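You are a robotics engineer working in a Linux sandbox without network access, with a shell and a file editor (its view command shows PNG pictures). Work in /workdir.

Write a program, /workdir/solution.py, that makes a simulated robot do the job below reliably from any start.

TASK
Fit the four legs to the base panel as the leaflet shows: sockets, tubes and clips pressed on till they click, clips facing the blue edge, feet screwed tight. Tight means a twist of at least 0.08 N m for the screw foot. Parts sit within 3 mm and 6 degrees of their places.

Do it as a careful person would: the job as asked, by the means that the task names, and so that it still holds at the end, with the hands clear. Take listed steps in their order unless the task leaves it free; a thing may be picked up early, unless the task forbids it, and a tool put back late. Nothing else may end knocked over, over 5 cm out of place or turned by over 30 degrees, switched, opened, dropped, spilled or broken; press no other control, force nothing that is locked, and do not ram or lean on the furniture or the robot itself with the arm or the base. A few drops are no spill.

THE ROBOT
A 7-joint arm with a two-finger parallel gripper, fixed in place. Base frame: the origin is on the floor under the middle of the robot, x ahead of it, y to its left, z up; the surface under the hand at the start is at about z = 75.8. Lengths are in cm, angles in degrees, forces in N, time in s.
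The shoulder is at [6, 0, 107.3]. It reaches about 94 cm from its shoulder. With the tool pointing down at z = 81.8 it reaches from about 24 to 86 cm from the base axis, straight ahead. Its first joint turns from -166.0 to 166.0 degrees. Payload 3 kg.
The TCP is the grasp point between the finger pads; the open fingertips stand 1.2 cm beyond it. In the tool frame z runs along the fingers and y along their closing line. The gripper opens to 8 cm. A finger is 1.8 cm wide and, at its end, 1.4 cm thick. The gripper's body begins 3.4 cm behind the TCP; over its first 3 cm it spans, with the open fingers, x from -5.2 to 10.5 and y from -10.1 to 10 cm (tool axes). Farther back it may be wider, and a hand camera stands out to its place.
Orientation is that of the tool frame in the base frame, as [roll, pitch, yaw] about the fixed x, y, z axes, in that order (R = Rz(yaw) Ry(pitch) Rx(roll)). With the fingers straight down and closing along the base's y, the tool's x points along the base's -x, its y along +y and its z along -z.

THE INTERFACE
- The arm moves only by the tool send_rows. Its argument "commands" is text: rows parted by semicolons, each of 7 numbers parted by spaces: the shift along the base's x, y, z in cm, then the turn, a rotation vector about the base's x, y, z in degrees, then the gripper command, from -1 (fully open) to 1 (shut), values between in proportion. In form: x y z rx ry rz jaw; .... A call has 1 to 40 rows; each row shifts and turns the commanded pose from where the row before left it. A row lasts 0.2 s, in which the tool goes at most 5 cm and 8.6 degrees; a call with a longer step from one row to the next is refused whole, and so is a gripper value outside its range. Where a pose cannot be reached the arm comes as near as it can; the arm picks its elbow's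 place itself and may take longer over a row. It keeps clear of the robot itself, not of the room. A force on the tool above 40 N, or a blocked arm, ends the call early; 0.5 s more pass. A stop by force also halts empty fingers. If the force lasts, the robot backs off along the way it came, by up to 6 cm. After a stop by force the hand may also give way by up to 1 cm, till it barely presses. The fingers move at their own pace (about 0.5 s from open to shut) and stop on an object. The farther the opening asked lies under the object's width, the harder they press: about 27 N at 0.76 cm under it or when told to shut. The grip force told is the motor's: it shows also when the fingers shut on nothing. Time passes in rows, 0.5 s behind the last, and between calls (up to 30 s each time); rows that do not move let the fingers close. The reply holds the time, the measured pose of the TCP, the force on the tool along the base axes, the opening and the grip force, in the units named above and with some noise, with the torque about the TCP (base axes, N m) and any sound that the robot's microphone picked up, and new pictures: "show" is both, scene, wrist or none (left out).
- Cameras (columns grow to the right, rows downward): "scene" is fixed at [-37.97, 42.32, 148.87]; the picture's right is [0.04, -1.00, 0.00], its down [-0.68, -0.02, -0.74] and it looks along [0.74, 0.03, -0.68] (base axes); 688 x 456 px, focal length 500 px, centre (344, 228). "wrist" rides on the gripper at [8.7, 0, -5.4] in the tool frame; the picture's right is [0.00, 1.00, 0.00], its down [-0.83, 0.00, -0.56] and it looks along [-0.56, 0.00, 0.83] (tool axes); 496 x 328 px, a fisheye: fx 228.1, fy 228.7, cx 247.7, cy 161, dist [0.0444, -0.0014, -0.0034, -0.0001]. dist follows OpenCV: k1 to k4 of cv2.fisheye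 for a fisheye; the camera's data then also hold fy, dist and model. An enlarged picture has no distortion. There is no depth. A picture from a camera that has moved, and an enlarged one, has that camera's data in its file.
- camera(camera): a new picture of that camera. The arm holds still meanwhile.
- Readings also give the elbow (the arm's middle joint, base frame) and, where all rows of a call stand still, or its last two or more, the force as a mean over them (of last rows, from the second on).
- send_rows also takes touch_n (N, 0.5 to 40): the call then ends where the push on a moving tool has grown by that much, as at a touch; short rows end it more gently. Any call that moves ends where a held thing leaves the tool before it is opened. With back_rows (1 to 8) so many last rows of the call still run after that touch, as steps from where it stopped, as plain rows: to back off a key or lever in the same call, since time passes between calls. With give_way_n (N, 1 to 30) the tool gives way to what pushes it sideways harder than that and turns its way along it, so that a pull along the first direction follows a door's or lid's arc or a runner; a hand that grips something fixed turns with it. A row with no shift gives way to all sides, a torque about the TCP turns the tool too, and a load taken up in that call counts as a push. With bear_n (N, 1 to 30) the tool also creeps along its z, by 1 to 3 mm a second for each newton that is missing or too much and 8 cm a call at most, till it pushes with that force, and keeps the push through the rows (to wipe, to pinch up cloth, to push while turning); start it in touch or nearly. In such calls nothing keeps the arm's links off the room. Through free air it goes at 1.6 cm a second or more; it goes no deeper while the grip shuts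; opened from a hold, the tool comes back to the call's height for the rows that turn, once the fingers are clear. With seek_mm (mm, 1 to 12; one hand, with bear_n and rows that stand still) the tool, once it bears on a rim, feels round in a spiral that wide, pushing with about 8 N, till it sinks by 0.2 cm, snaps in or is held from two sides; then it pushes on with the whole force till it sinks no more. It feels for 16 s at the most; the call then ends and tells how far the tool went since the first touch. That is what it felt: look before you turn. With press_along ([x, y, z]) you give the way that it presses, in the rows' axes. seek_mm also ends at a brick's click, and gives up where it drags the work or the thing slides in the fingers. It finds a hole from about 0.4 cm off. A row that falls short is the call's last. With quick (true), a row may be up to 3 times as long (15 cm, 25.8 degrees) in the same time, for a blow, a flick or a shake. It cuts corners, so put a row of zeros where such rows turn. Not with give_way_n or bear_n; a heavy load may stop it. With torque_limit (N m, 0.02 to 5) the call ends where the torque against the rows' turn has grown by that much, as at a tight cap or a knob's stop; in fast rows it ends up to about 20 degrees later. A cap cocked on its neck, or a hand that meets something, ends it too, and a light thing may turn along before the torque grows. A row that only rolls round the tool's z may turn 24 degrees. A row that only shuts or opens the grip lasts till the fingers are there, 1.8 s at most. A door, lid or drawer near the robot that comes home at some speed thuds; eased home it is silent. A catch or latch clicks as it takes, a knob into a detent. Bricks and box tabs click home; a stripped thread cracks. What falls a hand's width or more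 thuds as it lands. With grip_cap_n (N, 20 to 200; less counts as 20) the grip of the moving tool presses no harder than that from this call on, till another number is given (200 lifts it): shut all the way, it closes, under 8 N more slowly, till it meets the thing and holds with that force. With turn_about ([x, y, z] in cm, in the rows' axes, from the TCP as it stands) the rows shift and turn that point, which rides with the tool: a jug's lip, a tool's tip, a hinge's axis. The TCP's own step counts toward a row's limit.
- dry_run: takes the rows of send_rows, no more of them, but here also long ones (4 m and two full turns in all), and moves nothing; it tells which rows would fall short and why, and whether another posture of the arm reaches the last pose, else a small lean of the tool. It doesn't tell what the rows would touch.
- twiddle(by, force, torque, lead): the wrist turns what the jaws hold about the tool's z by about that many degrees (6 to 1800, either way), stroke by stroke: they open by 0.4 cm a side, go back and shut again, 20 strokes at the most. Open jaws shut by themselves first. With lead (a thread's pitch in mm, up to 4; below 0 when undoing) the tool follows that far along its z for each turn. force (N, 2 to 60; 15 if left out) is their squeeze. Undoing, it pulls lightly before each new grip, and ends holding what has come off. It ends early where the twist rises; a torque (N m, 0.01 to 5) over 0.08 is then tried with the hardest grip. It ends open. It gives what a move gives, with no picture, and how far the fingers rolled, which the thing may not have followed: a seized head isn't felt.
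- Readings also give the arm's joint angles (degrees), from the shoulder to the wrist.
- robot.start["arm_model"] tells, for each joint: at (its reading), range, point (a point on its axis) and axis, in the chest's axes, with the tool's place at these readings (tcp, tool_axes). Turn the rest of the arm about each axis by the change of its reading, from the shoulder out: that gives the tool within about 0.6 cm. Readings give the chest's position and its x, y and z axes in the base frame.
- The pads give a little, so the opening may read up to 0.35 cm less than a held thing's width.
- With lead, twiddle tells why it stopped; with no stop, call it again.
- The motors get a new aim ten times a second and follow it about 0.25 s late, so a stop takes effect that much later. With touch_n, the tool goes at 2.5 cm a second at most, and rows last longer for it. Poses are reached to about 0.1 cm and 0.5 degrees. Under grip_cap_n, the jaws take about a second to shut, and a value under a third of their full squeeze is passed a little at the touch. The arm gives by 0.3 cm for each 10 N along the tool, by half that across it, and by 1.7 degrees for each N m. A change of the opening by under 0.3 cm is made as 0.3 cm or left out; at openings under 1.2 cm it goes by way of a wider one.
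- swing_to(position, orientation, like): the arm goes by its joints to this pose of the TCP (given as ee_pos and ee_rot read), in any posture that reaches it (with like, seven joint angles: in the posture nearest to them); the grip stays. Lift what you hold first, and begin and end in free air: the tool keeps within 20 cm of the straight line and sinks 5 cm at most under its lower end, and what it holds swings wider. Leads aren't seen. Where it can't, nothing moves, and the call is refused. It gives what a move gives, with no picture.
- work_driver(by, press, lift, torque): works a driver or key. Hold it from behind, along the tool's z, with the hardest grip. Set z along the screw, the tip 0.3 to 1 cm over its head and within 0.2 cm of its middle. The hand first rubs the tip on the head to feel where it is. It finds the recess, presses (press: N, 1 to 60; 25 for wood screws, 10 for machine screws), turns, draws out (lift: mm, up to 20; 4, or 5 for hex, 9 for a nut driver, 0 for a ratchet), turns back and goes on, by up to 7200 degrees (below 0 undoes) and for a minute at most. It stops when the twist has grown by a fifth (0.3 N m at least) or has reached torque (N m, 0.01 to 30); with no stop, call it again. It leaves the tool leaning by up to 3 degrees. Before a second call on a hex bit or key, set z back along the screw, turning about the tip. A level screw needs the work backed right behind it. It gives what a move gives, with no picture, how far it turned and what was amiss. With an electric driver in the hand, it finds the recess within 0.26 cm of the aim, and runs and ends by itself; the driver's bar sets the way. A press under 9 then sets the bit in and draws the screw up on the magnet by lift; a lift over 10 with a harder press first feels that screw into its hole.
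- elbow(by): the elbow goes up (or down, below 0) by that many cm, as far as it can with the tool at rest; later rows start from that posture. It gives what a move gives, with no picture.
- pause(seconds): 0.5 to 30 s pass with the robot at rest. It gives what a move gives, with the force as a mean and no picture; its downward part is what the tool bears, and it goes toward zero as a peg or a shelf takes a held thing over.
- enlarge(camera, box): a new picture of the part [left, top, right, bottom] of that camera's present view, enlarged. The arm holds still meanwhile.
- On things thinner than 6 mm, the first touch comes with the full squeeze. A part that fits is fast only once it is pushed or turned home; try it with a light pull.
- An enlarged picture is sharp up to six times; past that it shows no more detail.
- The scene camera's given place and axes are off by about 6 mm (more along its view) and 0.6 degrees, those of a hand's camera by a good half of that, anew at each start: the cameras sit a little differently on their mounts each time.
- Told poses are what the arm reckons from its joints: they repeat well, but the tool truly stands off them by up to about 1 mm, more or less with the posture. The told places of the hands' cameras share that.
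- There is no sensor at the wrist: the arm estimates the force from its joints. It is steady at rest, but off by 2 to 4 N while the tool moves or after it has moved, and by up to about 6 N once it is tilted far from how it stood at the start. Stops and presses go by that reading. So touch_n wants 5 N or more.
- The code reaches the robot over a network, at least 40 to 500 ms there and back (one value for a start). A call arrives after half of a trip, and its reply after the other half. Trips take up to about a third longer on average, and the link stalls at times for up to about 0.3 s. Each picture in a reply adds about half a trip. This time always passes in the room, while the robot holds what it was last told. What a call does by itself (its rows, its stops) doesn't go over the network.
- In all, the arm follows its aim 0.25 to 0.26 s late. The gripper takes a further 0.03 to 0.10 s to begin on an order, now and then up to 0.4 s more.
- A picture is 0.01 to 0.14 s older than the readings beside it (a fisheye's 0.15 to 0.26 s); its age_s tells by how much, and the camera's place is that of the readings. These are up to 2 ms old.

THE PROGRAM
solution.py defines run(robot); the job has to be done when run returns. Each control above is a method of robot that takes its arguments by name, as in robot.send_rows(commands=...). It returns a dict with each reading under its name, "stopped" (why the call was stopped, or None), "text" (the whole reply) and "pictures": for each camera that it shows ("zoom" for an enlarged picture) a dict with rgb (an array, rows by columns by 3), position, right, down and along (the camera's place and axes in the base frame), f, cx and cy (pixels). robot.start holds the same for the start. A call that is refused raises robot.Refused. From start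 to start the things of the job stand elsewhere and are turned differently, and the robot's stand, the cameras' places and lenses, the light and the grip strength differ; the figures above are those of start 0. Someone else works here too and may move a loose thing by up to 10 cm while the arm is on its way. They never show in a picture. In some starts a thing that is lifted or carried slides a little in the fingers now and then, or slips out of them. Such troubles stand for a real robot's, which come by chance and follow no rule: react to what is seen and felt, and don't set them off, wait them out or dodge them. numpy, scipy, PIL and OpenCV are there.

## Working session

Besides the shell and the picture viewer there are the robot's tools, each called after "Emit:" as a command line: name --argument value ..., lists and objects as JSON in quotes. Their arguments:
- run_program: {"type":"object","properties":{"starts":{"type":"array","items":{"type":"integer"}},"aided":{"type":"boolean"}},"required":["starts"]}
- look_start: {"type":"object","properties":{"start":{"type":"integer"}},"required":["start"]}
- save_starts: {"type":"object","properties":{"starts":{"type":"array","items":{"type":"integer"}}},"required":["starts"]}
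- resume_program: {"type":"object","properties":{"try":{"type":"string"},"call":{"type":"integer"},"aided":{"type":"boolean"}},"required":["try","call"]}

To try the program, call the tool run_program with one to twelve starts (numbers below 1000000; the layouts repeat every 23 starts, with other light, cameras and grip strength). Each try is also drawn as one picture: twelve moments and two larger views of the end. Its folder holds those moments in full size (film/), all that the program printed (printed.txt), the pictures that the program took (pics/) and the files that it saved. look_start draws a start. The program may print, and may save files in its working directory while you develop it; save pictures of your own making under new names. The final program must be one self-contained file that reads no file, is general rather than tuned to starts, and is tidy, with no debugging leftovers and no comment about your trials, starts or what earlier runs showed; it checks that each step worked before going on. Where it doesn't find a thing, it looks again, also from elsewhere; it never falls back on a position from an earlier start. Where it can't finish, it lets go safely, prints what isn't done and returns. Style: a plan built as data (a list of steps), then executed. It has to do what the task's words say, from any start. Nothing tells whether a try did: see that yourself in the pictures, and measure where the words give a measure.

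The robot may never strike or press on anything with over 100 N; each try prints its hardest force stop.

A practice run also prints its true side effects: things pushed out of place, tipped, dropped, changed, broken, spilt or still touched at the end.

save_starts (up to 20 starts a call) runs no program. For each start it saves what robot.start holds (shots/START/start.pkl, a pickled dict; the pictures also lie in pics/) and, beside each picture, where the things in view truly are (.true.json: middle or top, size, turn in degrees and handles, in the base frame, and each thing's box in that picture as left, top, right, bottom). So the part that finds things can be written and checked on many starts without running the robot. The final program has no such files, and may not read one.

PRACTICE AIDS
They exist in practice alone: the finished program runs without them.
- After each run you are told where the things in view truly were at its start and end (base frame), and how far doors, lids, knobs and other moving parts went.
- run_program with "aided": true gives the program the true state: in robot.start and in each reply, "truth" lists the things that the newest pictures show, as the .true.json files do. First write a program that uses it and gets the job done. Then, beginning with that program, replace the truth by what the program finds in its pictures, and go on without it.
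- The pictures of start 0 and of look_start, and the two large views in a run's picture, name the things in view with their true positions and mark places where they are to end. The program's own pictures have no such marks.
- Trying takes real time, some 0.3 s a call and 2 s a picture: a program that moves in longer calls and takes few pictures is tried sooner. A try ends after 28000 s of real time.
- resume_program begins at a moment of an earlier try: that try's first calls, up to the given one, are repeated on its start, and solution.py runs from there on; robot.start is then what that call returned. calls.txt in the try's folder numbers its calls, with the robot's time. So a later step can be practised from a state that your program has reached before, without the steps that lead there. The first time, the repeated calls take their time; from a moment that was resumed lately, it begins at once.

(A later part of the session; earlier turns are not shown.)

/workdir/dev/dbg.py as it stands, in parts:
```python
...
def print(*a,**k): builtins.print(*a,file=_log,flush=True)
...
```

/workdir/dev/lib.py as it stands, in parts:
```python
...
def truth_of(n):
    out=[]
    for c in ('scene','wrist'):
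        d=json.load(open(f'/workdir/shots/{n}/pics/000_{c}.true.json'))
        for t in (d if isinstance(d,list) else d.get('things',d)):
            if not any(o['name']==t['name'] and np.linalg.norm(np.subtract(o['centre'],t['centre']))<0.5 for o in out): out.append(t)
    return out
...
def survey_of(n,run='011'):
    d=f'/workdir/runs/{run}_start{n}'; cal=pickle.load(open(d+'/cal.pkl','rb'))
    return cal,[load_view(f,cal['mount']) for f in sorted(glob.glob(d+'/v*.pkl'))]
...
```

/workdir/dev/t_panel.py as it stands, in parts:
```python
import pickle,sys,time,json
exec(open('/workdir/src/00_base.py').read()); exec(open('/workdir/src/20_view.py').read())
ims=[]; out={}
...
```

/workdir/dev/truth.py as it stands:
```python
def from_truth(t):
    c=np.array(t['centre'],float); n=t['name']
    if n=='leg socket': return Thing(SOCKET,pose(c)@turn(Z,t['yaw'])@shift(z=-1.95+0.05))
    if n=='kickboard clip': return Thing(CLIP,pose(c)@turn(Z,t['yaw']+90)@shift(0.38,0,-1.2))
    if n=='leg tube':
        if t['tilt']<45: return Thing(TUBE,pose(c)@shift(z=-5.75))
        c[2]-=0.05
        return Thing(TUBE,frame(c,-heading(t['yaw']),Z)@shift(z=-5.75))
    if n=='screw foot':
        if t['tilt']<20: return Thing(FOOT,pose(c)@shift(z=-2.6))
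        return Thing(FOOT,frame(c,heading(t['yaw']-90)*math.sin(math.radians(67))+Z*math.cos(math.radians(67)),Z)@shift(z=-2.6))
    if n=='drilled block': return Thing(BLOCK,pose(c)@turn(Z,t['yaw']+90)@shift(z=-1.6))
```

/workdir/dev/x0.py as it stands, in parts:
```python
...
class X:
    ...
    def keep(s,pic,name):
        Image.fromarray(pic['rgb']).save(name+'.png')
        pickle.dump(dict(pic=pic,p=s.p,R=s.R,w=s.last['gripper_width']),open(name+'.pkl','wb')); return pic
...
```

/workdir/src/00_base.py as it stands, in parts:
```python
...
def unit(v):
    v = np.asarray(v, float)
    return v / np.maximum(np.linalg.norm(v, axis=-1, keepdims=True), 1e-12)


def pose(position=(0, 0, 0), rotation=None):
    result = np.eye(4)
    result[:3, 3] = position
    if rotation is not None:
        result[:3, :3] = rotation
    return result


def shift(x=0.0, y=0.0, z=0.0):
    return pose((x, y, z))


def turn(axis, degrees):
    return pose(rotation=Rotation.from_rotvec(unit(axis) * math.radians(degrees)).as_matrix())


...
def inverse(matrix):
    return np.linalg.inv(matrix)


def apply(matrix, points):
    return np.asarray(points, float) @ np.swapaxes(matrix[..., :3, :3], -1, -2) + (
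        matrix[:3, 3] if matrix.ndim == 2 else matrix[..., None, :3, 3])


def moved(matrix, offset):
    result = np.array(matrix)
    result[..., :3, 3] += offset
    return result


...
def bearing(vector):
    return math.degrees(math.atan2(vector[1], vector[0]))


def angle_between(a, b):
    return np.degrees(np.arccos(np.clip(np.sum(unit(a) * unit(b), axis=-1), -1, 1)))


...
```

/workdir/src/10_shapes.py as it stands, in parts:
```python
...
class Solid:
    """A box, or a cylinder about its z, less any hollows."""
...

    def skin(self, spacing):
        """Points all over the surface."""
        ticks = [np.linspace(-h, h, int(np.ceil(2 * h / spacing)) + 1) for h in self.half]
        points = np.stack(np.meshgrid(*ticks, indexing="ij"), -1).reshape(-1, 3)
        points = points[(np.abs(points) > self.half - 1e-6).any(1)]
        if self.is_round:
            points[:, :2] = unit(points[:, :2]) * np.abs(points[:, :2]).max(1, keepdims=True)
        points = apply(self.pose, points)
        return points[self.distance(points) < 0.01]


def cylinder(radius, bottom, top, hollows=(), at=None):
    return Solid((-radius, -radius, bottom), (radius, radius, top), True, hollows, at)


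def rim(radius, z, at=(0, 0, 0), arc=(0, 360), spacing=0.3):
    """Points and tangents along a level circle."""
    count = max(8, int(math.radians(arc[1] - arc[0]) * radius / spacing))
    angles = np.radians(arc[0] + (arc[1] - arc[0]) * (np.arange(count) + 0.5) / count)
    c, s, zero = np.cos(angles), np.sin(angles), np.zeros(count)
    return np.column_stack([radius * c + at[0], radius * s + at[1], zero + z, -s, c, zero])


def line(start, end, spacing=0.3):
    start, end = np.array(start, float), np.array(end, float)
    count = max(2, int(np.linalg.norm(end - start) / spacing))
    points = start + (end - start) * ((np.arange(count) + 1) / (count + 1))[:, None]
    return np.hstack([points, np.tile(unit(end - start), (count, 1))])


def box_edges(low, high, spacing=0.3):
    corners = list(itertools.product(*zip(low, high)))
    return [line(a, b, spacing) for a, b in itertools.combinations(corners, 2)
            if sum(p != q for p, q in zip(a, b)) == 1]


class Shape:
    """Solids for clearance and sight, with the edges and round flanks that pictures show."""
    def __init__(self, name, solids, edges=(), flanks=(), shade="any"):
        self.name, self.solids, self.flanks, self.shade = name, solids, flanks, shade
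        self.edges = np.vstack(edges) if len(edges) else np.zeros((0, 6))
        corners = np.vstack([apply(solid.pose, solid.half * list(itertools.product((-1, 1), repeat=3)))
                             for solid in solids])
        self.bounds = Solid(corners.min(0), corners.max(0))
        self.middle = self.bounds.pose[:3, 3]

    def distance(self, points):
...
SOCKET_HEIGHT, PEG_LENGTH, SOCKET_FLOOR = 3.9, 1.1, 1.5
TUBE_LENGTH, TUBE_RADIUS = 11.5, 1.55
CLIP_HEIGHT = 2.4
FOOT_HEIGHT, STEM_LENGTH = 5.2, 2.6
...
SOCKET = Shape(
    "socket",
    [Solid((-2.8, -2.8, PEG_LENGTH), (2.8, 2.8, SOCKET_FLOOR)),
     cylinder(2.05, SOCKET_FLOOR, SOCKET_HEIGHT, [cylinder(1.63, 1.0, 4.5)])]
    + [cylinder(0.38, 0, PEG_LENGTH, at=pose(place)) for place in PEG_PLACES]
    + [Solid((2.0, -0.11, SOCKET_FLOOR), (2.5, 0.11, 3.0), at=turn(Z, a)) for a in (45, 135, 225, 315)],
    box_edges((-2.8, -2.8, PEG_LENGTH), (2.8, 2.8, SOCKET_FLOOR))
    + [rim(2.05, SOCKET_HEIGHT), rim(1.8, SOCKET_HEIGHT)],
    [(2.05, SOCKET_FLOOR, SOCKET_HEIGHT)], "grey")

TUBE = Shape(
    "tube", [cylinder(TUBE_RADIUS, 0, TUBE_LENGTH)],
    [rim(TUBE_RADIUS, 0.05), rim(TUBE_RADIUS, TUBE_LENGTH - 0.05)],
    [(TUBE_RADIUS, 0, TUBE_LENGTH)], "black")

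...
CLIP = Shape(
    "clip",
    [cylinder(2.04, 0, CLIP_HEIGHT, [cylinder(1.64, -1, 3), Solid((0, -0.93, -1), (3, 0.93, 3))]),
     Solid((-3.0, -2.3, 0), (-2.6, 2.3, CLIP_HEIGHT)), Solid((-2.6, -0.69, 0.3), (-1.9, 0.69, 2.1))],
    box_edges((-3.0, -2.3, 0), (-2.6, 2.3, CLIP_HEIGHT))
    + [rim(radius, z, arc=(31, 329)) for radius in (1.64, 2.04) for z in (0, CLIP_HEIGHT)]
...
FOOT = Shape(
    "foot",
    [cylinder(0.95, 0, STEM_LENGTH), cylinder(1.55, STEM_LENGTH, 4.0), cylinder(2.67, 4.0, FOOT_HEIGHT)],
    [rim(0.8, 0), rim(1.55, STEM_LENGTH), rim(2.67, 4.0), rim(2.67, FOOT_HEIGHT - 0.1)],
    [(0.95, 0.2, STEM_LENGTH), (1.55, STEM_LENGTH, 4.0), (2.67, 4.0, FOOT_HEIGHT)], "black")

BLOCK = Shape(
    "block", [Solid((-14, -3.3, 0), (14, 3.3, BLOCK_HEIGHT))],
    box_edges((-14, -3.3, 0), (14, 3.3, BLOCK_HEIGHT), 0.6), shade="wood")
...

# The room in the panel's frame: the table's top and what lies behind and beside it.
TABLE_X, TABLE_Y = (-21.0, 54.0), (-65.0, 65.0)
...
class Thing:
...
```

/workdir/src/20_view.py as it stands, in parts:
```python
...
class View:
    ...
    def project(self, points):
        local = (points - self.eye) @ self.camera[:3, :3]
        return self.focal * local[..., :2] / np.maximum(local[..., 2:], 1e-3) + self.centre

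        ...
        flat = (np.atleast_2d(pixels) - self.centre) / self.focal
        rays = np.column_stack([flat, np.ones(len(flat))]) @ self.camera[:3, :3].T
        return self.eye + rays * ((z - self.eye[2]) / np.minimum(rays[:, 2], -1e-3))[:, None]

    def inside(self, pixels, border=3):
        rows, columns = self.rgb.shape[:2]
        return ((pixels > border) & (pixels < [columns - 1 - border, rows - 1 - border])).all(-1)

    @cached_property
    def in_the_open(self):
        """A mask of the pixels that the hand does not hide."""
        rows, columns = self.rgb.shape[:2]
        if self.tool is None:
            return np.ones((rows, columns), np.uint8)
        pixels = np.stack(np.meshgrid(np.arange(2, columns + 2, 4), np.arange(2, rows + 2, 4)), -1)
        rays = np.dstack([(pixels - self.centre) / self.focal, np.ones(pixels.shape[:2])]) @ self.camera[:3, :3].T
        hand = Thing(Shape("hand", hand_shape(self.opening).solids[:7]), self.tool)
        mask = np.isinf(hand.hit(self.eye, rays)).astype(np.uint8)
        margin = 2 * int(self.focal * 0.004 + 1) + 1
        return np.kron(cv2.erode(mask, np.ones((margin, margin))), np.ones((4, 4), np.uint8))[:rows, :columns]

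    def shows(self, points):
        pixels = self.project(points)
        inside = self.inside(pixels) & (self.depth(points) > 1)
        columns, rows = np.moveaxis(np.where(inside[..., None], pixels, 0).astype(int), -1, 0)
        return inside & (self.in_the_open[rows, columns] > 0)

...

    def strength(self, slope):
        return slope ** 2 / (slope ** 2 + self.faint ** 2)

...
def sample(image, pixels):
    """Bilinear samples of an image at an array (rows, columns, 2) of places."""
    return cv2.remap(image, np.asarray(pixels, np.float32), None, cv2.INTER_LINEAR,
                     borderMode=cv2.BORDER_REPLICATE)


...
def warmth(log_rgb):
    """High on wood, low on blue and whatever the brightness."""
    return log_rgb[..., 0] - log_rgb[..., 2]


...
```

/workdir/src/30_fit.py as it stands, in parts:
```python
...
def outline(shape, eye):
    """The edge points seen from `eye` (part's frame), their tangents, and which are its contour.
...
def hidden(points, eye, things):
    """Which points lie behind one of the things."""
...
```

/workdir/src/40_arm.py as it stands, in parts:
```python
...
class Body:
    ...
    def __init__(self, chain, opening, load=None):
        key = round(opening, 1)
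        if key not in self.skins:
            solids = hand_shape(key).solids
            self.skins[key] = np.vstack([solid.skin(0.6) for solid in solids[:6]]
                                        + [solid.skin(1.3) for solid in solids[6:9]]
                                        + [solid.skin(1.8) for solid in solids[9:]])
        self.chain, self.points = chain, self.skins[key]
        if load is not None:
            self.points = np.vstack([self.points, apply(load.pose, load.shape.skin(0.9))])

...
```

View /tmp/m.png

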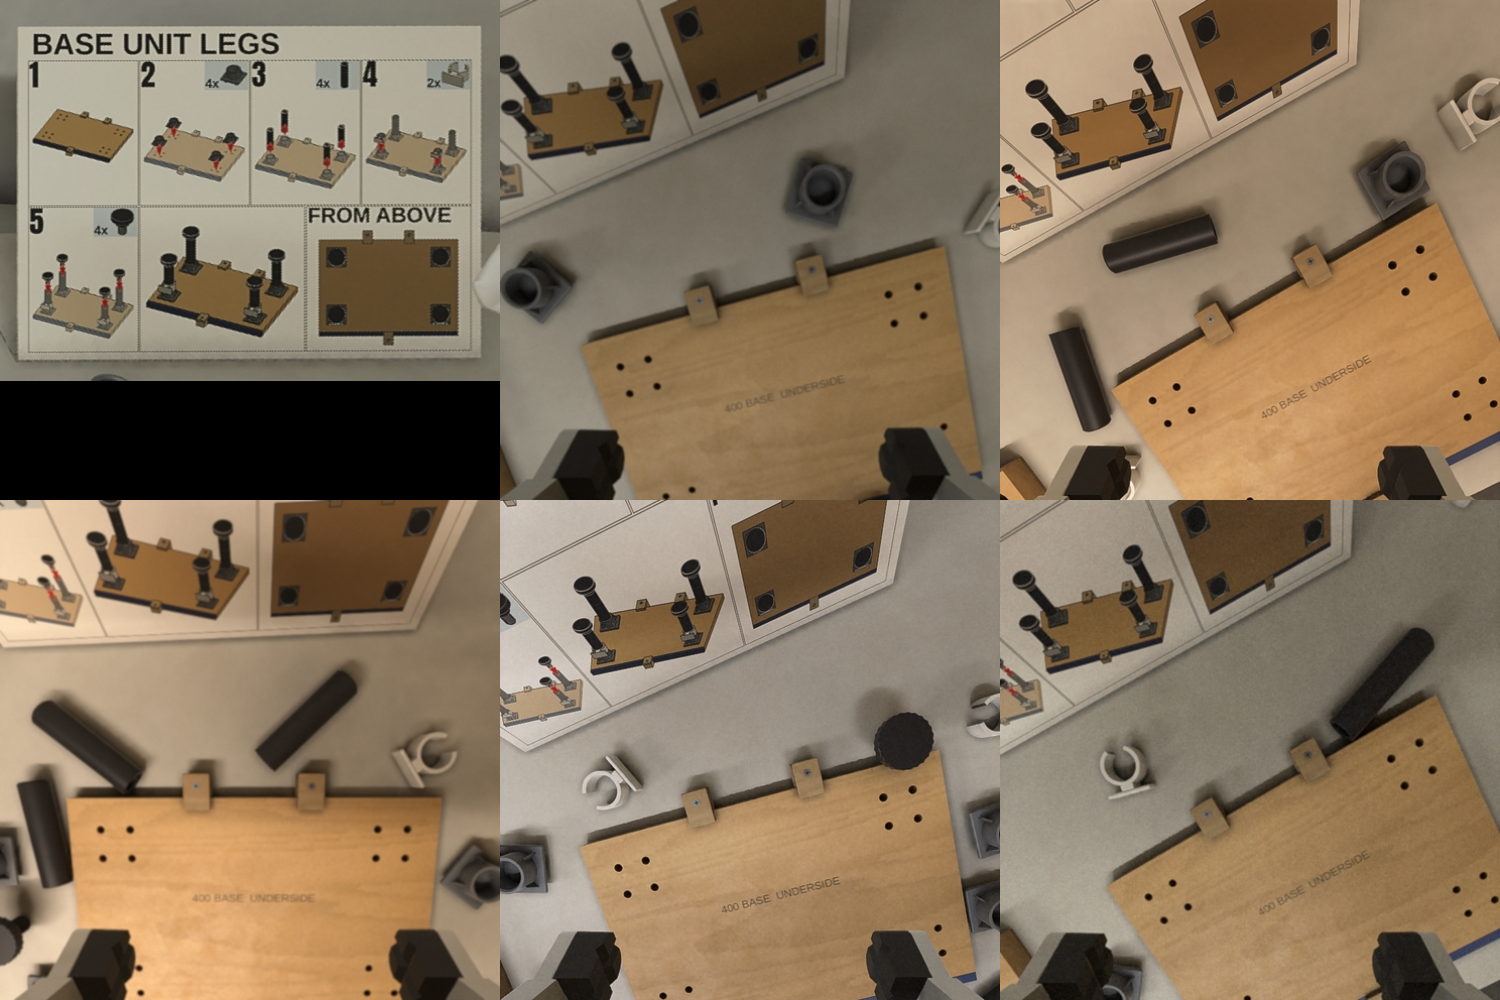

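```bash
cd /workdir && python3 - <<'EOF'
s=open('src/10_shapes.py').read()
s=s.replace('''cylinder(2.05, SOCKET_FLOOR, SOCKET_HEIGHT, [cylinder(1.63, 1.0, 4.5)])]''','''cylinder(2.05, SOCKET_FLOOR, SOCKET_HEIGHT, [cylinder(1.63, 1.0, 4.5), cylinder(1.8, 3.65, 4.5)])]''')
s=s.replace('''    box_edges((-2.8, -2.8, PEG_LENGTH), (2.8, 2.8, SOCKET_FLOOR))
    + [rim(2.05, SOCKET_HEIGHT), rim(1.8, SOCKET_HEIGHT)],
    [(2.05, SOCKET_FLOOR, SOCKET_HEIGHT)], "grey")''','''    box_edges((-2.78, -2.78, 1.17), (2.78, 2.78, 1.46))
    + [rim(2.04, SOCKET_HEIGHT), rim(1.8, SOCKET_HEIGHT), rim(1.63, 3.6, spacing=0.6)],
    [(2.04, SOCKET_FLOOR, SOCKET_HEIGHT)], "grey")''')
s=s.replace('''    [rim(TUBE_RADIUS, 0.05), rim(TUBE_RADIUS, TUBE_LENGTH - 0.05)],
    [(TUBE_RADIUS, 0, TUBE_LENGTH)], "black")''','''    [rim(1.53, 0.05), rim(1.53, TUBE_LENGTH - 0.05)], [(1.535, 0, TUBE_LENGTH)], "black")''')
s=s.replace("box_edges((-3.0, -2.3, 0), (-2.6, 2.3, CLIP_HEIGHT))","box_edges((-2.98, -2.28, 0.03), (-2.62, 2.28, 2.37))")
s=s.replace('''    [cylinder(0.95, 0, STEM_LENGTH), cylinder(1.55, STEM_LENGTH, 4.0), cylinder(2.67, 4.0, FOOT_HEIGHT)],
    [rim(0.8, 0), rim(1.55, STEM_LENGTH), rim(2.67, 4.0), rim(2.67, FOOT_HEIGHT - 0.1)],
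    [(0.95, 0.2, STEM_LENGTH), (1.55, STEM_LENGTH, 4.0), (2.67, 4.0, FOOT_HEIGHT)], "black")''','''    [cylinder(0.85, 0, 0.25), cylinder(1.0, 0.25, STEM_LENGTH), cylinder(1.58, STEM_LENGTH, 4.0),
     cylinder(2.65, 4.0, FOOT_HEIGHT - 0.05)],
    [rim(0.85, 0.03), rim(1.58, STEM_LENGTH + 0.03), rim(2.65, 4.0), rim(2.65, FOOT_HEIGHT - 0.1)],
    [(1.0, 0.3, STEM_LENGTH), (1.58, STEM_LENGTH, 4.0), (2.65, 4.0, FOOT_HEIGHT)], "black")''')
s=s.replace('''# The room in the panel's frame''','''# The leaflet leans back on its stand; its frame lines and its view from above make it out.
LEAN = turn(Y, 30)
LEAFLET = Shape(
    "leaflet", [Solid((0, -21.3, 0), (0.3, 21.3, 30.6), at=LEAN), Solid((0, -21.3, 0), (19, 21.3, 0.3)),
                Solid((6, -21.3, 0), (19, 21.3, 10))],
    [line(apply(LEAN, (0, *start)), apply(LEAN, (0, *end)), 0.5) for start, end in (
        ((-6.3, 2.1), (-19.0, 2.1)), ((-6.3, 10.9), (-19.0, 10.9)), ((-6.3, 2.1), (-6.3, 10.9)),
        ((-19.0, 2.1), (-19.0, 10.9)), ((-20.2, 0.7), (20.2, 0.7)), ((-20.2, 14.0), (20.2, 14.0)),
        ((20.2, 0.7), (20.2, 14.0)), ((10.1, 0.7), (10.1, 14.0)))])

# The room in the panel's frame''')
s=s.replace('''        self.middle = self.bounds.pose[:3, 3]
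''','''        self.middle = self.bounds.pose[:3, 3]
''').replace('''    def skin(self, spacing):
        return np.vstack([solid.skin(spacing) for solid in self.solids])
''','''    @cached_property
    def skin(self):
        return np.vstack([solid.skin(0.6) for solid in self.solids])
''')
open('src/10_shapes.py','w').write(s)
s=open('src/40_arm.py').read()
s=s.replace("load.shape.skin(0.9)","load.shape.skin")
open('src/40_arm.py','w').write(s)
EOF
cat > src/35_find.py <<'EOF'
# ---------------------------------------------------------------- finding things

PART_COUNTS = {SOCKET: 4, TUBE: 4, CLIP: 2, FOOT: 4}

# The ways in which a thing can rest: a tilt, and the headings to try with it.
RESTS = {
    SOCKET: [(turn(Y, 0), range(0, 90, 10)), (turn(Y, 180), range(0, 90, 10)), (turn(Y, 107), range(0, 360, 15))],
    TUBE: [(turn(Y, 0), [0]), (turn(Y, 90), range(0, 180, 4))],
    CLIP: [(turn(Y, 0), range(0, 360, 9)), (turn(Y, -90), range(0, 180, 10)), (turn(Y, 90), range(0, 180, 10)),
           (turn(Y, 5.5) @ turn(X, 90), range(0, 360, 12))],
    FOOT: [(turn(Y, 0), [0]), (turn(Y, 180), [0]), (turn(Y, 67.5), range(0, 360, 10))],
    BLOCK: [(turn(Y, 0), range(0, 180, 2))]}


@lru_cache(maxsize=None)
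def rests(shape):
    """Resting poses with the middle over the origin and the lowest point at z = 0."""
    poses = []
    for tilt, headings in RESTS[shape]:
        offset = -apply(tilt, shape.middle)
        offset[2] = -apply(tilt, shape.skin)[:, 2].min()
        poses += [turn(Z, degrees) @ moved(tilt, offset) for degrees in headings]
    return np.array(poses)


@lru_cache(maxsize=None)
def sketch(shape, direction):
    """A thinned outline as seen from afar: points, tangents, whether signed, and weights."""
    points, tangents, contour = outline(shape, shape.middle + 38 * unit(direction))
    weights = np.where(contour, 1.0, 0.0 if shape.shade == "black" else 0.7)
    kept = np.nonzero(weights)[0]
    kept = kept[::len(kept) // 60 + 1]
    return points[kept], tangents[kept], contour[kept] & (shape.shade == "black"), weights[kept]


def scan(shape, poses, views, radius, step=0.2):
    """Slides poses over their level; gives the thing whose outline lies best on the views' edges."""
    ticks = np.arange(-radius, radius + step / 2, step)
    shifts = np.stack(np.meshgrid(ticks, ticks, [0.0]), -1).reshape(-1, 3)
    middle = apply(poses[0], shape.middle)
    totals, counts = np.zeros((len(poses), len(shifts)), np.float32), np.full(len(poses), 25.0)
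    for view in views:
        maps = view.edge_maps
        offsets = np.round(view.project(middle + shifts) - view.project(middle)).astype(np.int32)
        offsets = offsets[:, 0] + offsets[:, 1] * maps.shape[2]
        directions = np.round(7 * unit(apply(inverse(poses), [view.eye])[:, 0] - shape.middle))
        for index, placed in enumerate(poses):
            points, tangents, signed, weights = sketch(shape, tuple(directions[index]))
            points, tangents = apply(placed, points), tangents @ placed[:3, :3].T
            pixels, seen = view.project(points), view.shows(points)
            along = view.project(points + 0.05 * tangents) - pixels
            bins = np.round(np.arctan2(along[:, 0], -along[:, 1]) * 8 / np.pi).astype(int) % 16
            cells = np.ravel_multi_index((np.where(signed, bins, 16 + bins % 8)[seen],
                                          *np.round(pixels[seen, ::-1]).astype(int).T), maps.shape)
            totals[index] += weights[seen].astype(np.float32) @ maps.take(cells[:, None] + offsets, mode="clip")
            counts[index] += weights[seen].sum()
    scores = totals / counts[:, None] / 255
    index, spot = np.unravel_index(scores.argmax(), scores.shape)
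    return Thing(shape, moved(poses[index], shifts[spot]), float(scores[index, spot]))


def colours(thing, views, others=()):
    """How much lighter and warmer a thing's surface is than the table, or None if it is not seen."""
    samples = []
    for view in views:
        points = apply(thing.pose, thing.shape.skin)
        points = points[view.shows(points) & ~hidden(points, view.eye, [thing, *others])]
        ring = thing.middle + rim(np.linalg.norm(thing.shape.bounds.half) + 0.5, 0)[:, :3]
        ring = ring[view.shows(ring)]
        if len(points) > 20 and len(ring) > 10:
            inside, around = (sample(view.log_rgb, view.project(group)[None])[0] for group in (points, ring))
            samples.append([np.median(inside[:, 0]) - np.percentile(around[:, 0], 70),
                            np.median(warmth(inside)) - view.neutral])
    return np.median(samples, axis=0) if samples else None


def best_views(views, point, count=3):
    """The views that show the surroundings of a point best."""
    patch = point + [[0, 0, 0], [3, 3, 0], [3, -3, 0], [-3, 3, 0], [-3, -3, 0]]
    worth = [view.shows(patch).sum() - angle_between(view.eye - point, Z) / 60 for view in views]
    return [views[index] for index in np.argsort(worth)[::-1][:count] if worth[index] > 1.3]
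EOF
python3 - <<'EOF'
s=open('/workdir/src/20_view.py').read()
s=s.replace('''    def strength(self, slope):''','''    @cached_property
    def neutral(self):
        """The warmth of the bare table."""
        light = self.log_rgb[::4, ::4, 2]
        return float(np.percentile(warmth(self.log_rgb[::4, ::4])[light > np.percentile(light, 75)], 30))

    def strength(self, slope):''')
open('/workdir/src/20_view.py','w').write(s)
EOF
cat > /tmp/t.py <<'EOF'
exec(open('/workdir/dev/lib.py').read())
for n in map(int,sys.argv[1:]):
    cal,views=survey_of(n); panel=cal['panel']; truth=[from_truth(t) for t in truth_of(n)]; t0=time.time()
    # leaflet
    c=[]
    for u in np.arange(20,40,4):
        for v in np.arange(-24,25,4):
            base=panel@shift(u,v,-1.8); poses=np.array([base@turn(Z,a) for a in np.arange(-20,20.1,1.5)])
            c.append(scan(LEAFLET,poses,best_views(views,apply(base,[3,-10,6])),2.0,0.3))
    c.sort(key=lambda t:-t.score); L=fit(c[0],views,freedom=(1.5,1.5,0.3,0.5,0.5,5)); rel=inverse(panel)@L.pose
    print(n,'leaflet',[round(t.score,2) for t in c[:5]],'%.2f'%L.score,rel[:3,3],'%.1f'%bearing(rel[:3,0]),'%.1fs'%(time.time()-t0))
    for shape in PART_COUNTS:
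        t0=time.time(); c=[]
        for u in np.arange(-20,36,4.4):
            for v in np.arange(-58,60,4.4):
                p=apply(panel,[u,v,-1.8])
                if np.hypot(p[0]-6,p[1])>94 or (abs(u)<11 and abs(v)<18): continue
                vs=best_views(views,p+2*Z)
                if vs: c.append(scan(shape,moved(rests(shape)[:len(RESTS[shape][0][1]) if shape in (SOCKET,CLIP) else None],p),vs,2.2))
        c.sort(key=lambda t:-t.score); keep=[]
        for t in c:
            if all(np.linalg.norm(t.middle-k.middle)>3 for k in keep): keep.append(t)
        out=[]
        for t in keep[:PART_COUNTS[shape]+4]:
            vs=best_views(views,t.middle,4); f=fit(t,vs,freedom=(1,1,0.3,0.5,0.5,20)); col=colours(f,vs)
            ok=any(o.shape is shape and np.linalg.norm(o.middle-f.middle)<0.6 for o in truth)
            out.append('%s%.2f/%.2f(%.1f,%.1f)'%('' if ok else '!',t.score,f.score,*(col if col is not None else (9,9))))
        print('  ',shape.name[0],' '.join(out),'%.0fs'%(time.time()-t0),flush=True)
EOF
export OMP_NUM_THREADS=1; (python3 /tmp/t.py 0 4 5 7 8 > /tmp/a.txt 2>&1 & python3 /tmp/t.py 9 11 13 14 16 > /tmp/b.txt 2>&1; wait; cat /tmp/a.txt /tmp/b.txt)
```

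```text
0 leaflet [0.41, 0.35, 0.31, 0.3, 0.3] 0.53 [28.92  7.18 -2.11] 5.6 1.0s
   s 0.62/0.65(-0.8,-0.1) 0.57/0.61(-0.8,-0.1) 0.53/0.58(-0.7,-0.1) 0.49/0.53(-0.7,-0.1) !0.35/0.30(-0.2,0.0) !0.35/0.36(-0.1,0.5) !0.33/0.33(-0.8,-0.0) !0.31/0.34(-0.7,-0.0) 3s
   t 0.70/0.76(-1.1,-0.0) 0.67/0.83(-1.1,-0.0) 0.58/0.77(-1.2,0.0) 0.55/0.64(-1.1,-0.0) !0.44/0.49(-0.9,0.0) !0.40/0.45(-0.8,-0.0) !0.39/0.38(-0.0,0.0) !0.38/0.40(0.0,0.0) 5s
   c 0.59/0.72(-0.1,0.0) 0.57/0.71(-0.0,-0.0) !0.43/0.37(-0.8,-0.0) !0.42/0.40(-0.6,-0.1) !0.40/0.38(-0.8,-0.1) !0.39/0.36(-0.9,-0.0) 4s
   f 0.64/0.83(-1.1,-0.0) 0.62/0.82(-1.1,-0.0) 0.50/0.70(-1.2,0.0) 0.40/0.56(-0.7,-0.1) !0.39/0.36(-0.9,-0.1) !0.36/0.27(-0.3,0.0) !0.35/0.31(-0.9,-0.1) !0.35/0.31(-0.8,-0.1) 4s
4 leaflet [0.38, 0.37, 0.32, 0.32, 0.31] 0.64 [27.41  1.82 -1.64] 7.9 1.0s
   s 0.59/0.67(-0.8,-0.0) 0.58/0.64(-0.7,-0.0) 0.54/0.64(-0.7,-0.0) 0.51/0.67(-0.8,-0.0) !0.35/0.37(-0.0,0.5) !0.30/0.33(0.0,0.5) !0.30/0.33(-0.1,0.0) !0.30/0.31(-0.3,0.0) 2s
   t 0.65/0.91(-1.1,0.0) 0.63/0.89(-1.1,0.0) 0.58/0.79(-1.2,0.0) 0.50/0.75(-1.2,-0.0) !0.41/0.51(-0.8,0.0) !0.39/0.54(-1.0,0.0) !0.38/0.49(-0.9,0.0) !0.37/0.44(-0.8,-0.0) 5s
   c 0.62/0.77(-0.1,0.0) 0.60/0.74(-0.1,0.0) !0.45/0.36(-0.6,-0.1) !0.43/0.34(-0.6,-0.0) !0.40/0.37(-0.8,-0.0) !0.39/0.40(-0.7,0.0) 4s
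   f 0.63/0.83(-1.2,0.0) 0.62/0.87(-1.1,0.0) 0.54/0.86(-0.8,-0.0) 0.48/0.72(-0.7,-0.0) !0.37/0.30(-0.8,-0.1) !0.35/0.27(-0.9,-0.0) !0.35/0.32(-0.9,-0.1) !0.35/0.25(-0.9,-0.0) 4s
5 leaflet [0.4, 0.37, 0.32, 0.31, 0.28] 0.48 [28.7  -0.35 -1.61] 2.4 1.1s
   s 0.58/0.57(-0.8,-0.0) 0.53/0.61(-0.7,-0.0) 0.51/0.53(-0.6,-0.1) 0.51/0.56(-0.7,-0.0) !0.43/0.44(-0.1,0.0) !0.29/0.32(-0.2,0.2) !0.29/0.28(-0.1,0.0) !0.29/0.23(-0.3,0.5) 2s
   t 0.67/0.85(-1.1,0.0) 0.67/0.80(-1.1,-0.0) 0.66/0.63(-1.1,0.0) 0.62/0.82(-1.1,0.0) !0.42/0.40(-1.0,0.0) !0.38/0.43(-1.1,0.0) !0.38/0.41(-0.2,-0.0) !0.37/0.41(-0.3,0.0) 5s
   c 0.53/0.64(-0.0,-0.0) 0.51/0.68(-0.0,0.0) !0.40/0.34(-0.8,-0.0) !0.39/0.30(-0.7,-0.1) !0.38/0.30(-0.7,-0.0) !0.34/0.33(-0.5,-0.1) 4s
   f 0.56/0.80(-1.0,0.0) 0.49/0.72(-1.1,-0.0) 0.49/0.71(-0.6,-0.0) 0.45/0.78(-0.9,-0.1) !0.37/0.29(-0.8,-0.1) !0.34/0.28(-0.6,-0.1) !0.33/0.32(-0.7,-0.1) !0.31/0.25(-0.8,-0.1) 4s
7 leaflet [0.36, 0.32, 0.29, 0.29, 0.29] 0.54 [29.12  4.55 -1.4 ] 3.2 0.9s
   s 0.60/0.63(-1.0,-0.0) 0.58/0.58(-0.8,-0.0) 0.58/0.58(-0.7,-0.0) 0.57/0.51(-0.9,-0.0) !0.39/0.39(-0.0,0.5) !0.33/0.32(-0.2,0.0) !0.33/0.21(-0.0,0.5) !0.32/0.31(-0.0,0.5) 2s
   t 0.71/0.83(-1.1,0.0) 0.70/0.76(-1.1,0.0) 0.65/0.69(-1.0,0.0) 0.65/0.64(-1.2,-0.0) !0.54/0.56(-0.8,-0.0) !0.44/0.41(-0.9,0.0) !0.42/0.38(-0.9,-0.0) !0.39/0.43(-0.4,-0.0) 5s
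   c 0.63/0.74(-0.1,0.0) 0.46/0.72(-0.2,0.0) !0.44/0.35(-0.7,-0.1) !0.44/0.48(-0.6,-0.1) !0.43/0.32(-0.8,-0.0) !0.43/0.34(-0.9,0.1) 4s
   f 0.67/0.79(-0.9,-0.0) 0.64/0.80(-1.1,0.0) 0.55/0.73(-0.7,-0.1) 0.50/0.58(-0.7,-0.0) !0.39/0.30(-0.9,-0.0) !0.39/0.32(-0.9,-0.0) !0.38/0.27(-0.7,-0.1) !0.36/0.36(-0.8,-0.1) 4s
8 leaflet [0.39, 0.36, 0.36, 0.3, 0.3] 0.58 [28.35  2.84 -1.45] -3.8 0.9s
   s 0.66/0.71(-0.8,-0.1) 0.62/0.62(-0.7,-0.1) 0.59/0.63(-0.7,-0.1) 0.59/0.63(-0.8,-0.1) !0.36/0.38(-0.0,0.5) !0.33/0.32(-0.1,0.0) !0.32/0.35(-0.0,0.5) !0.31/0.32(-0.9,0.2) 2s
   t 0.78/0.88(-1.2,-0.0) 0.68/0.78(-1.2,-0.0) 0.61/0.83(-1.2,-0.0) 0.60/0.74(-1.0,0.0) !0.41/0.42(-0.3,-0.0) !0.39/0.47(-0.9,0.0) !0.38/0.50(-0.9,0.0) !0.37/0.42(-0.2,0.0) 5s
   c 0.60/0.74(-0.0,0.0) 0.58/0.74(-0.2,0.0) !0.46/0.44(-0.7,-0.1) !0.46/0.38(-0.7,-0.1) !0.45/0.46(-0.7,-0.1) !0.44/0.31(-0.7,-0.0) 4s
   f 0.70/0.87(-1.0,-0.0) 0.61/0.84(-1.1,-0.0) 0.56/0.64(-1.0,-0.0) 0.51/0.85(-1.0,0.0) !0.41/0.34(-1.0,-0.1) !0.38/0.33(-0.9,-0.1) !0.36/0.38(-0.8,-0.1) !0.36/0.28(-0.9,-0.1) 4s
9 leaflet [0.31, 0.3, 0.28, 0.27, 0.23] 0.30 [30.5   1.92 -1.86] -0.0 0.9s
   s 0.54/0.55(-0.9,-0.0) 0.49/0.56(-0.9,-0.0) 0.47/0.44(-0.7,-0.0) 0.40/0.48(-0.6,-0.1) !0.33/0.33(-0.0,0.5) !0.31/0.33(-1.1,0.0) !0.31/0.34(-0.1,0.0) !0.30/0.41(-0.0,0.5) 3s
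   t 0.61/0.80(-1.2,-0.0) 0.58/0.84(-1.3,0.0) 0.54/0.74(-1.2,0.0) 0.53/0.72(-1.2,-0.0) !0.41/0.44(-0.9,-0.0) !0.39/0.36(-1.2,-0.0) !0.36/0.40(-0.3,0.5) !0.35/0.35(-0.6,0.0) 5s
   c 0.55/0.77(-0.0,0.0) 0.54/0.71(-0.1,0.0) !0.35/0.33(-0.7,-0.0) !0.35/0.34(-0.6,-0.1) !0.35/0.27(-0.7,-0.0) !0.33/0.33(-0.8,-0.0) 4s
   f 0.66/0.86(-1.1,0.0) 0.49/0.70(-1.2,0.0) 0.46/0.54(-1.1,-0.0) 0.43/0.69(-0.9,0.0) !0.36/0.31(-1.0,-0.1) !0.30/0.24(-0.8,-0.1) !0.30/0.25(-1.0,-0.1) !0.27/0.26(-0.2,0.0) 4s
11 leaflet [0.39, 0.36, 0.32, 0.31, 0.29] 0.72 [26.93 -0.71 -1.33] 0.4 0.8s
   s 0.56/0.66(-0.8,-0.0) 0.53/0.59(-0.8,-0.0) 0.46/0.62(-0.9,-0.1) 0.46/0.54(-0.7,-0.1) !0.37/0.39(-0.0,0.5) !0.35/0.34(-0.0,0.5) !0.31/0.33(-0.1,0.0) !0.29/0.31(-0.1,0.0) 2s
   t 0.67/0.89(-1.0,0.0) 0.66/0.87(-1.1,0.0) 0.62/0.85(-1.1,-0.0) 0.43/0.70(-1.1,0.1) !0.40/0.41(-0.7,0.0) !0.36/0.44(-0.4,0.1) !0.35/0.42(-0.3,-0.0) !0.34/0.44(-0.9,0.0) 5s
   c 0.59/0.74(-0.1,0.0) 0.58/0.76(-0.2,0.0) !0.38/0.31(-0.8,-0.0) !0.37/0.30(-0.9,-0.0) !0.36/0.37(-0.7,-0.1) !0.35/0.37(-0.6,-0.1) 4s
   f 0.67/0.87(-1.1,-0.0) 0.66/0.87(-1.0,-0.0) 0.56/0.87(-0.9,0.0) 0.49/0.84(-1.1,-0.0) !0.34/0.27(-0.9,-0.1) !0.34/0.40(-0.9,-0.1) !0.32/0.23(-1.0,-0.1) !0.30/0.34(-0.8,-0.1) 4s
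13 leaflet [0.38, 0.37, 0.36, 0.32, 0.3] 0.56 [29.93 -0.33 -1.53] -3.3 0.9s
   s 0.61/0.76(-0.8,-0.0) 0.61/0.72(-0.8,-0.0) 0.60/0.72(-0.8,-0.1) 0.57/0.75(-0.8,-0.0) !0.43/0.41(-0.0,0.5) !0.41/0.39(-0.0,0.5) !0.33/0.30(-0.0,0.4) !0.32/0.32(-0.1,0.0) 2s
   t 0.76/0.94(-1.2,0.0) 0.76/0.90(-1.0,0.0) 0.70/0.88(-1.0,-0.0) 0.68/0.90(-1.1,0.0) !0.43/0.48(-0.9,0.0) !0.41/0.41(0.0,0.0) !0.41/0.47(-0.8,0.0) !0.40/0.49(-1.1,0.0) 5s
   c 0.64/0.80(-0.1,0.0) 0.59/0.78(-0.2,0.0) !0.48/0.42(-0.9,0.0) !0.47/0.32(-0.8,-0.0) !0.46/0.37(-0.8,-0.0) !0.41/0.36(-0.8,-0.0) 4s
   f 0.66/0.89(-1.0,-0.0) 0.61/0.87(-1.0,0.0) 0.54/0.87(-1.1,0.0) 0.51/0.68(-0.6,-0.0) !0.47/0.40(-0.9,-0.1) !0.41/0.31(-0.9,-0.0) !0.38/0.32(-0.9,-0.0) !0.37/0.30(-0.9,-0.0) 4s
14 leaflet [0.44, 0.41, 0.36, 0.34, 0.34] 0.58 [27.37  5.75 -1.64] 5.3 1.0s
   s 0.62/0.73(-0.8,-0.0) 0.61/0.68(-0.9,-0.0) 0.44/0.64(-0.8,-0.0) 0.43/0.71(-0.8,-0.0) !0.40/0.42(-0.2,0.0) !0.39/0.41(-0.0,0.5) !0.38/0.38(-0.2,0.0) !0.34/0.32(-0.0,0.0) 2s
   t 0.72/0.86(-1.2,-0.0) 0.69/0.89(-1.0,-0.0) 0.67/0.82(-1.0,-0.0) 0.64/0.82(-1.2,0.0) !0.45/0.54(-0.9,-0.0) !0.44/0.47(-1.0,0.0) !0.42/0.52(-0.8,0.0) !0.41/0.46(-1.0,-0.0) 5s
   c 0.65/0.83(-0.1,-0.0) 0.60/0.71(-0.2,0.0) !0.45/0.44(-0.8,-0.0) !0.44/0.36(-0.8,0.0) !0.44/0.41(-0.9,-0.0) !0.37/0.41(-0.6,-0.1) 4s
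   f 0.69/0.88(-1.0,-0.0) 0.66/0.86(-1.0,-0.0) 0.51/0.84(-1.1,-0.0) 0.51/0.88(-1.0,-0.0) !0.44/0.29(-0.8,-0.0) !0.38/0.31(-0.9,-0.0) !0.37/0.35(-0.8,-0.0) !0.36/0.37(-0.9,-0.1) 4s
16 leaflet [0.38, 0.37, 0.3, 0.27, 0.26] 0.26 [30.83  0.35 -2.14] -3.3 0.9s
   s 0.58/0.64(-1.0,-0.0) 0.53/0.59(-0.8,-0.1) 0.53/0.63(-0.8,-0.0) 0.52/0.64(-0.6,-0.1) !0.37/0.38(-0.0,0.5) !0.35/0.39(-0.0,0.5) !0.34/0.39(-0.9,-0.0) !0.31/0.42(-0.2,0.0) 2s
   t 0.73/0.84(-1.1,0.0) 0.71/0.88(-1.1,-0.0) 0.69/0.92(-1.1,0.0) 0.62/0.82(-1.2,0.0) !0.46/0.46(-0.9,0.0) !0.43/0.48(-1.0,0.0) !0.39/0.45(-0.8,0.0) !0.36/0.41(-0.9,0.0) 5s
   c 0.56/0.75(-0.1,0.0) 0.53/0.76(-0.1,0.0) !0.43/0.43(-0.8,-0.0) !0.38/0.41(-0.6,-0.0) !0.37/0.32(-0.9,-0.0) !0.37/0.39(-0.5,-0.0) 4s
   f 0.61/0.88(-1.0,-0.0) 0.60/0.88(-1.0,-0.0) 0.54/0.82(-0.9,0.0) 0.51/0.87(-1.1,-0.0) !0.34/0.39(-1.0,-0.1) !0.31/0.28(-0.9,-0.1) !0.31/0.33(-0.8,-0.1) !0.30/0.26(-0.8,-0.0) 4s
```

```bash
cd /workdir && cat > /tmp/t.py <<'EOF'
exec(open('/workdir/dev/lib.py').read())
ims=[]
for n,(u,v,z,a) in ((11,(26.93,-0.71,-1.33,0.4)),(4,(27.41,1.82,-1.64,7.9)),(16,(30.83,0.35,-2.14,-3.3))):
    cal,views=survey_of(n); T=cal['panel']@shift(u,v,z)@turn(Z,a)@LEAN
    ys,zs=np.meshgrid(np.arange(23,-23,-0.06),np.arange(17,-2,-0.06)); P=apply(T,np.dstack([0*ys,ys,zs]))
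    row=[]
    for i in (10,12):
        v=views[i]; im=sample(v.rgb,v.project(P))*v.shows(P)[...,None]; row.append(im)
    im=np.hstack(row).astype(np.uint8).copy()
    for k in (0,1):
        for p in apply(inverse(LEAN),LEAFLET.edges[:,:3]): cv2.circle(im,(int((23-p[1])/0.06)+k*ys.shape[1],int((17-p[2])/0.06)),1,(0,255,0),-1)
    ims.append(im)
cv2.imwrite('/tmp/m.png',np.vstack(ims)[...,::-1])
EOF
python3 /tmp/t.py
```

```text
(no output)
```

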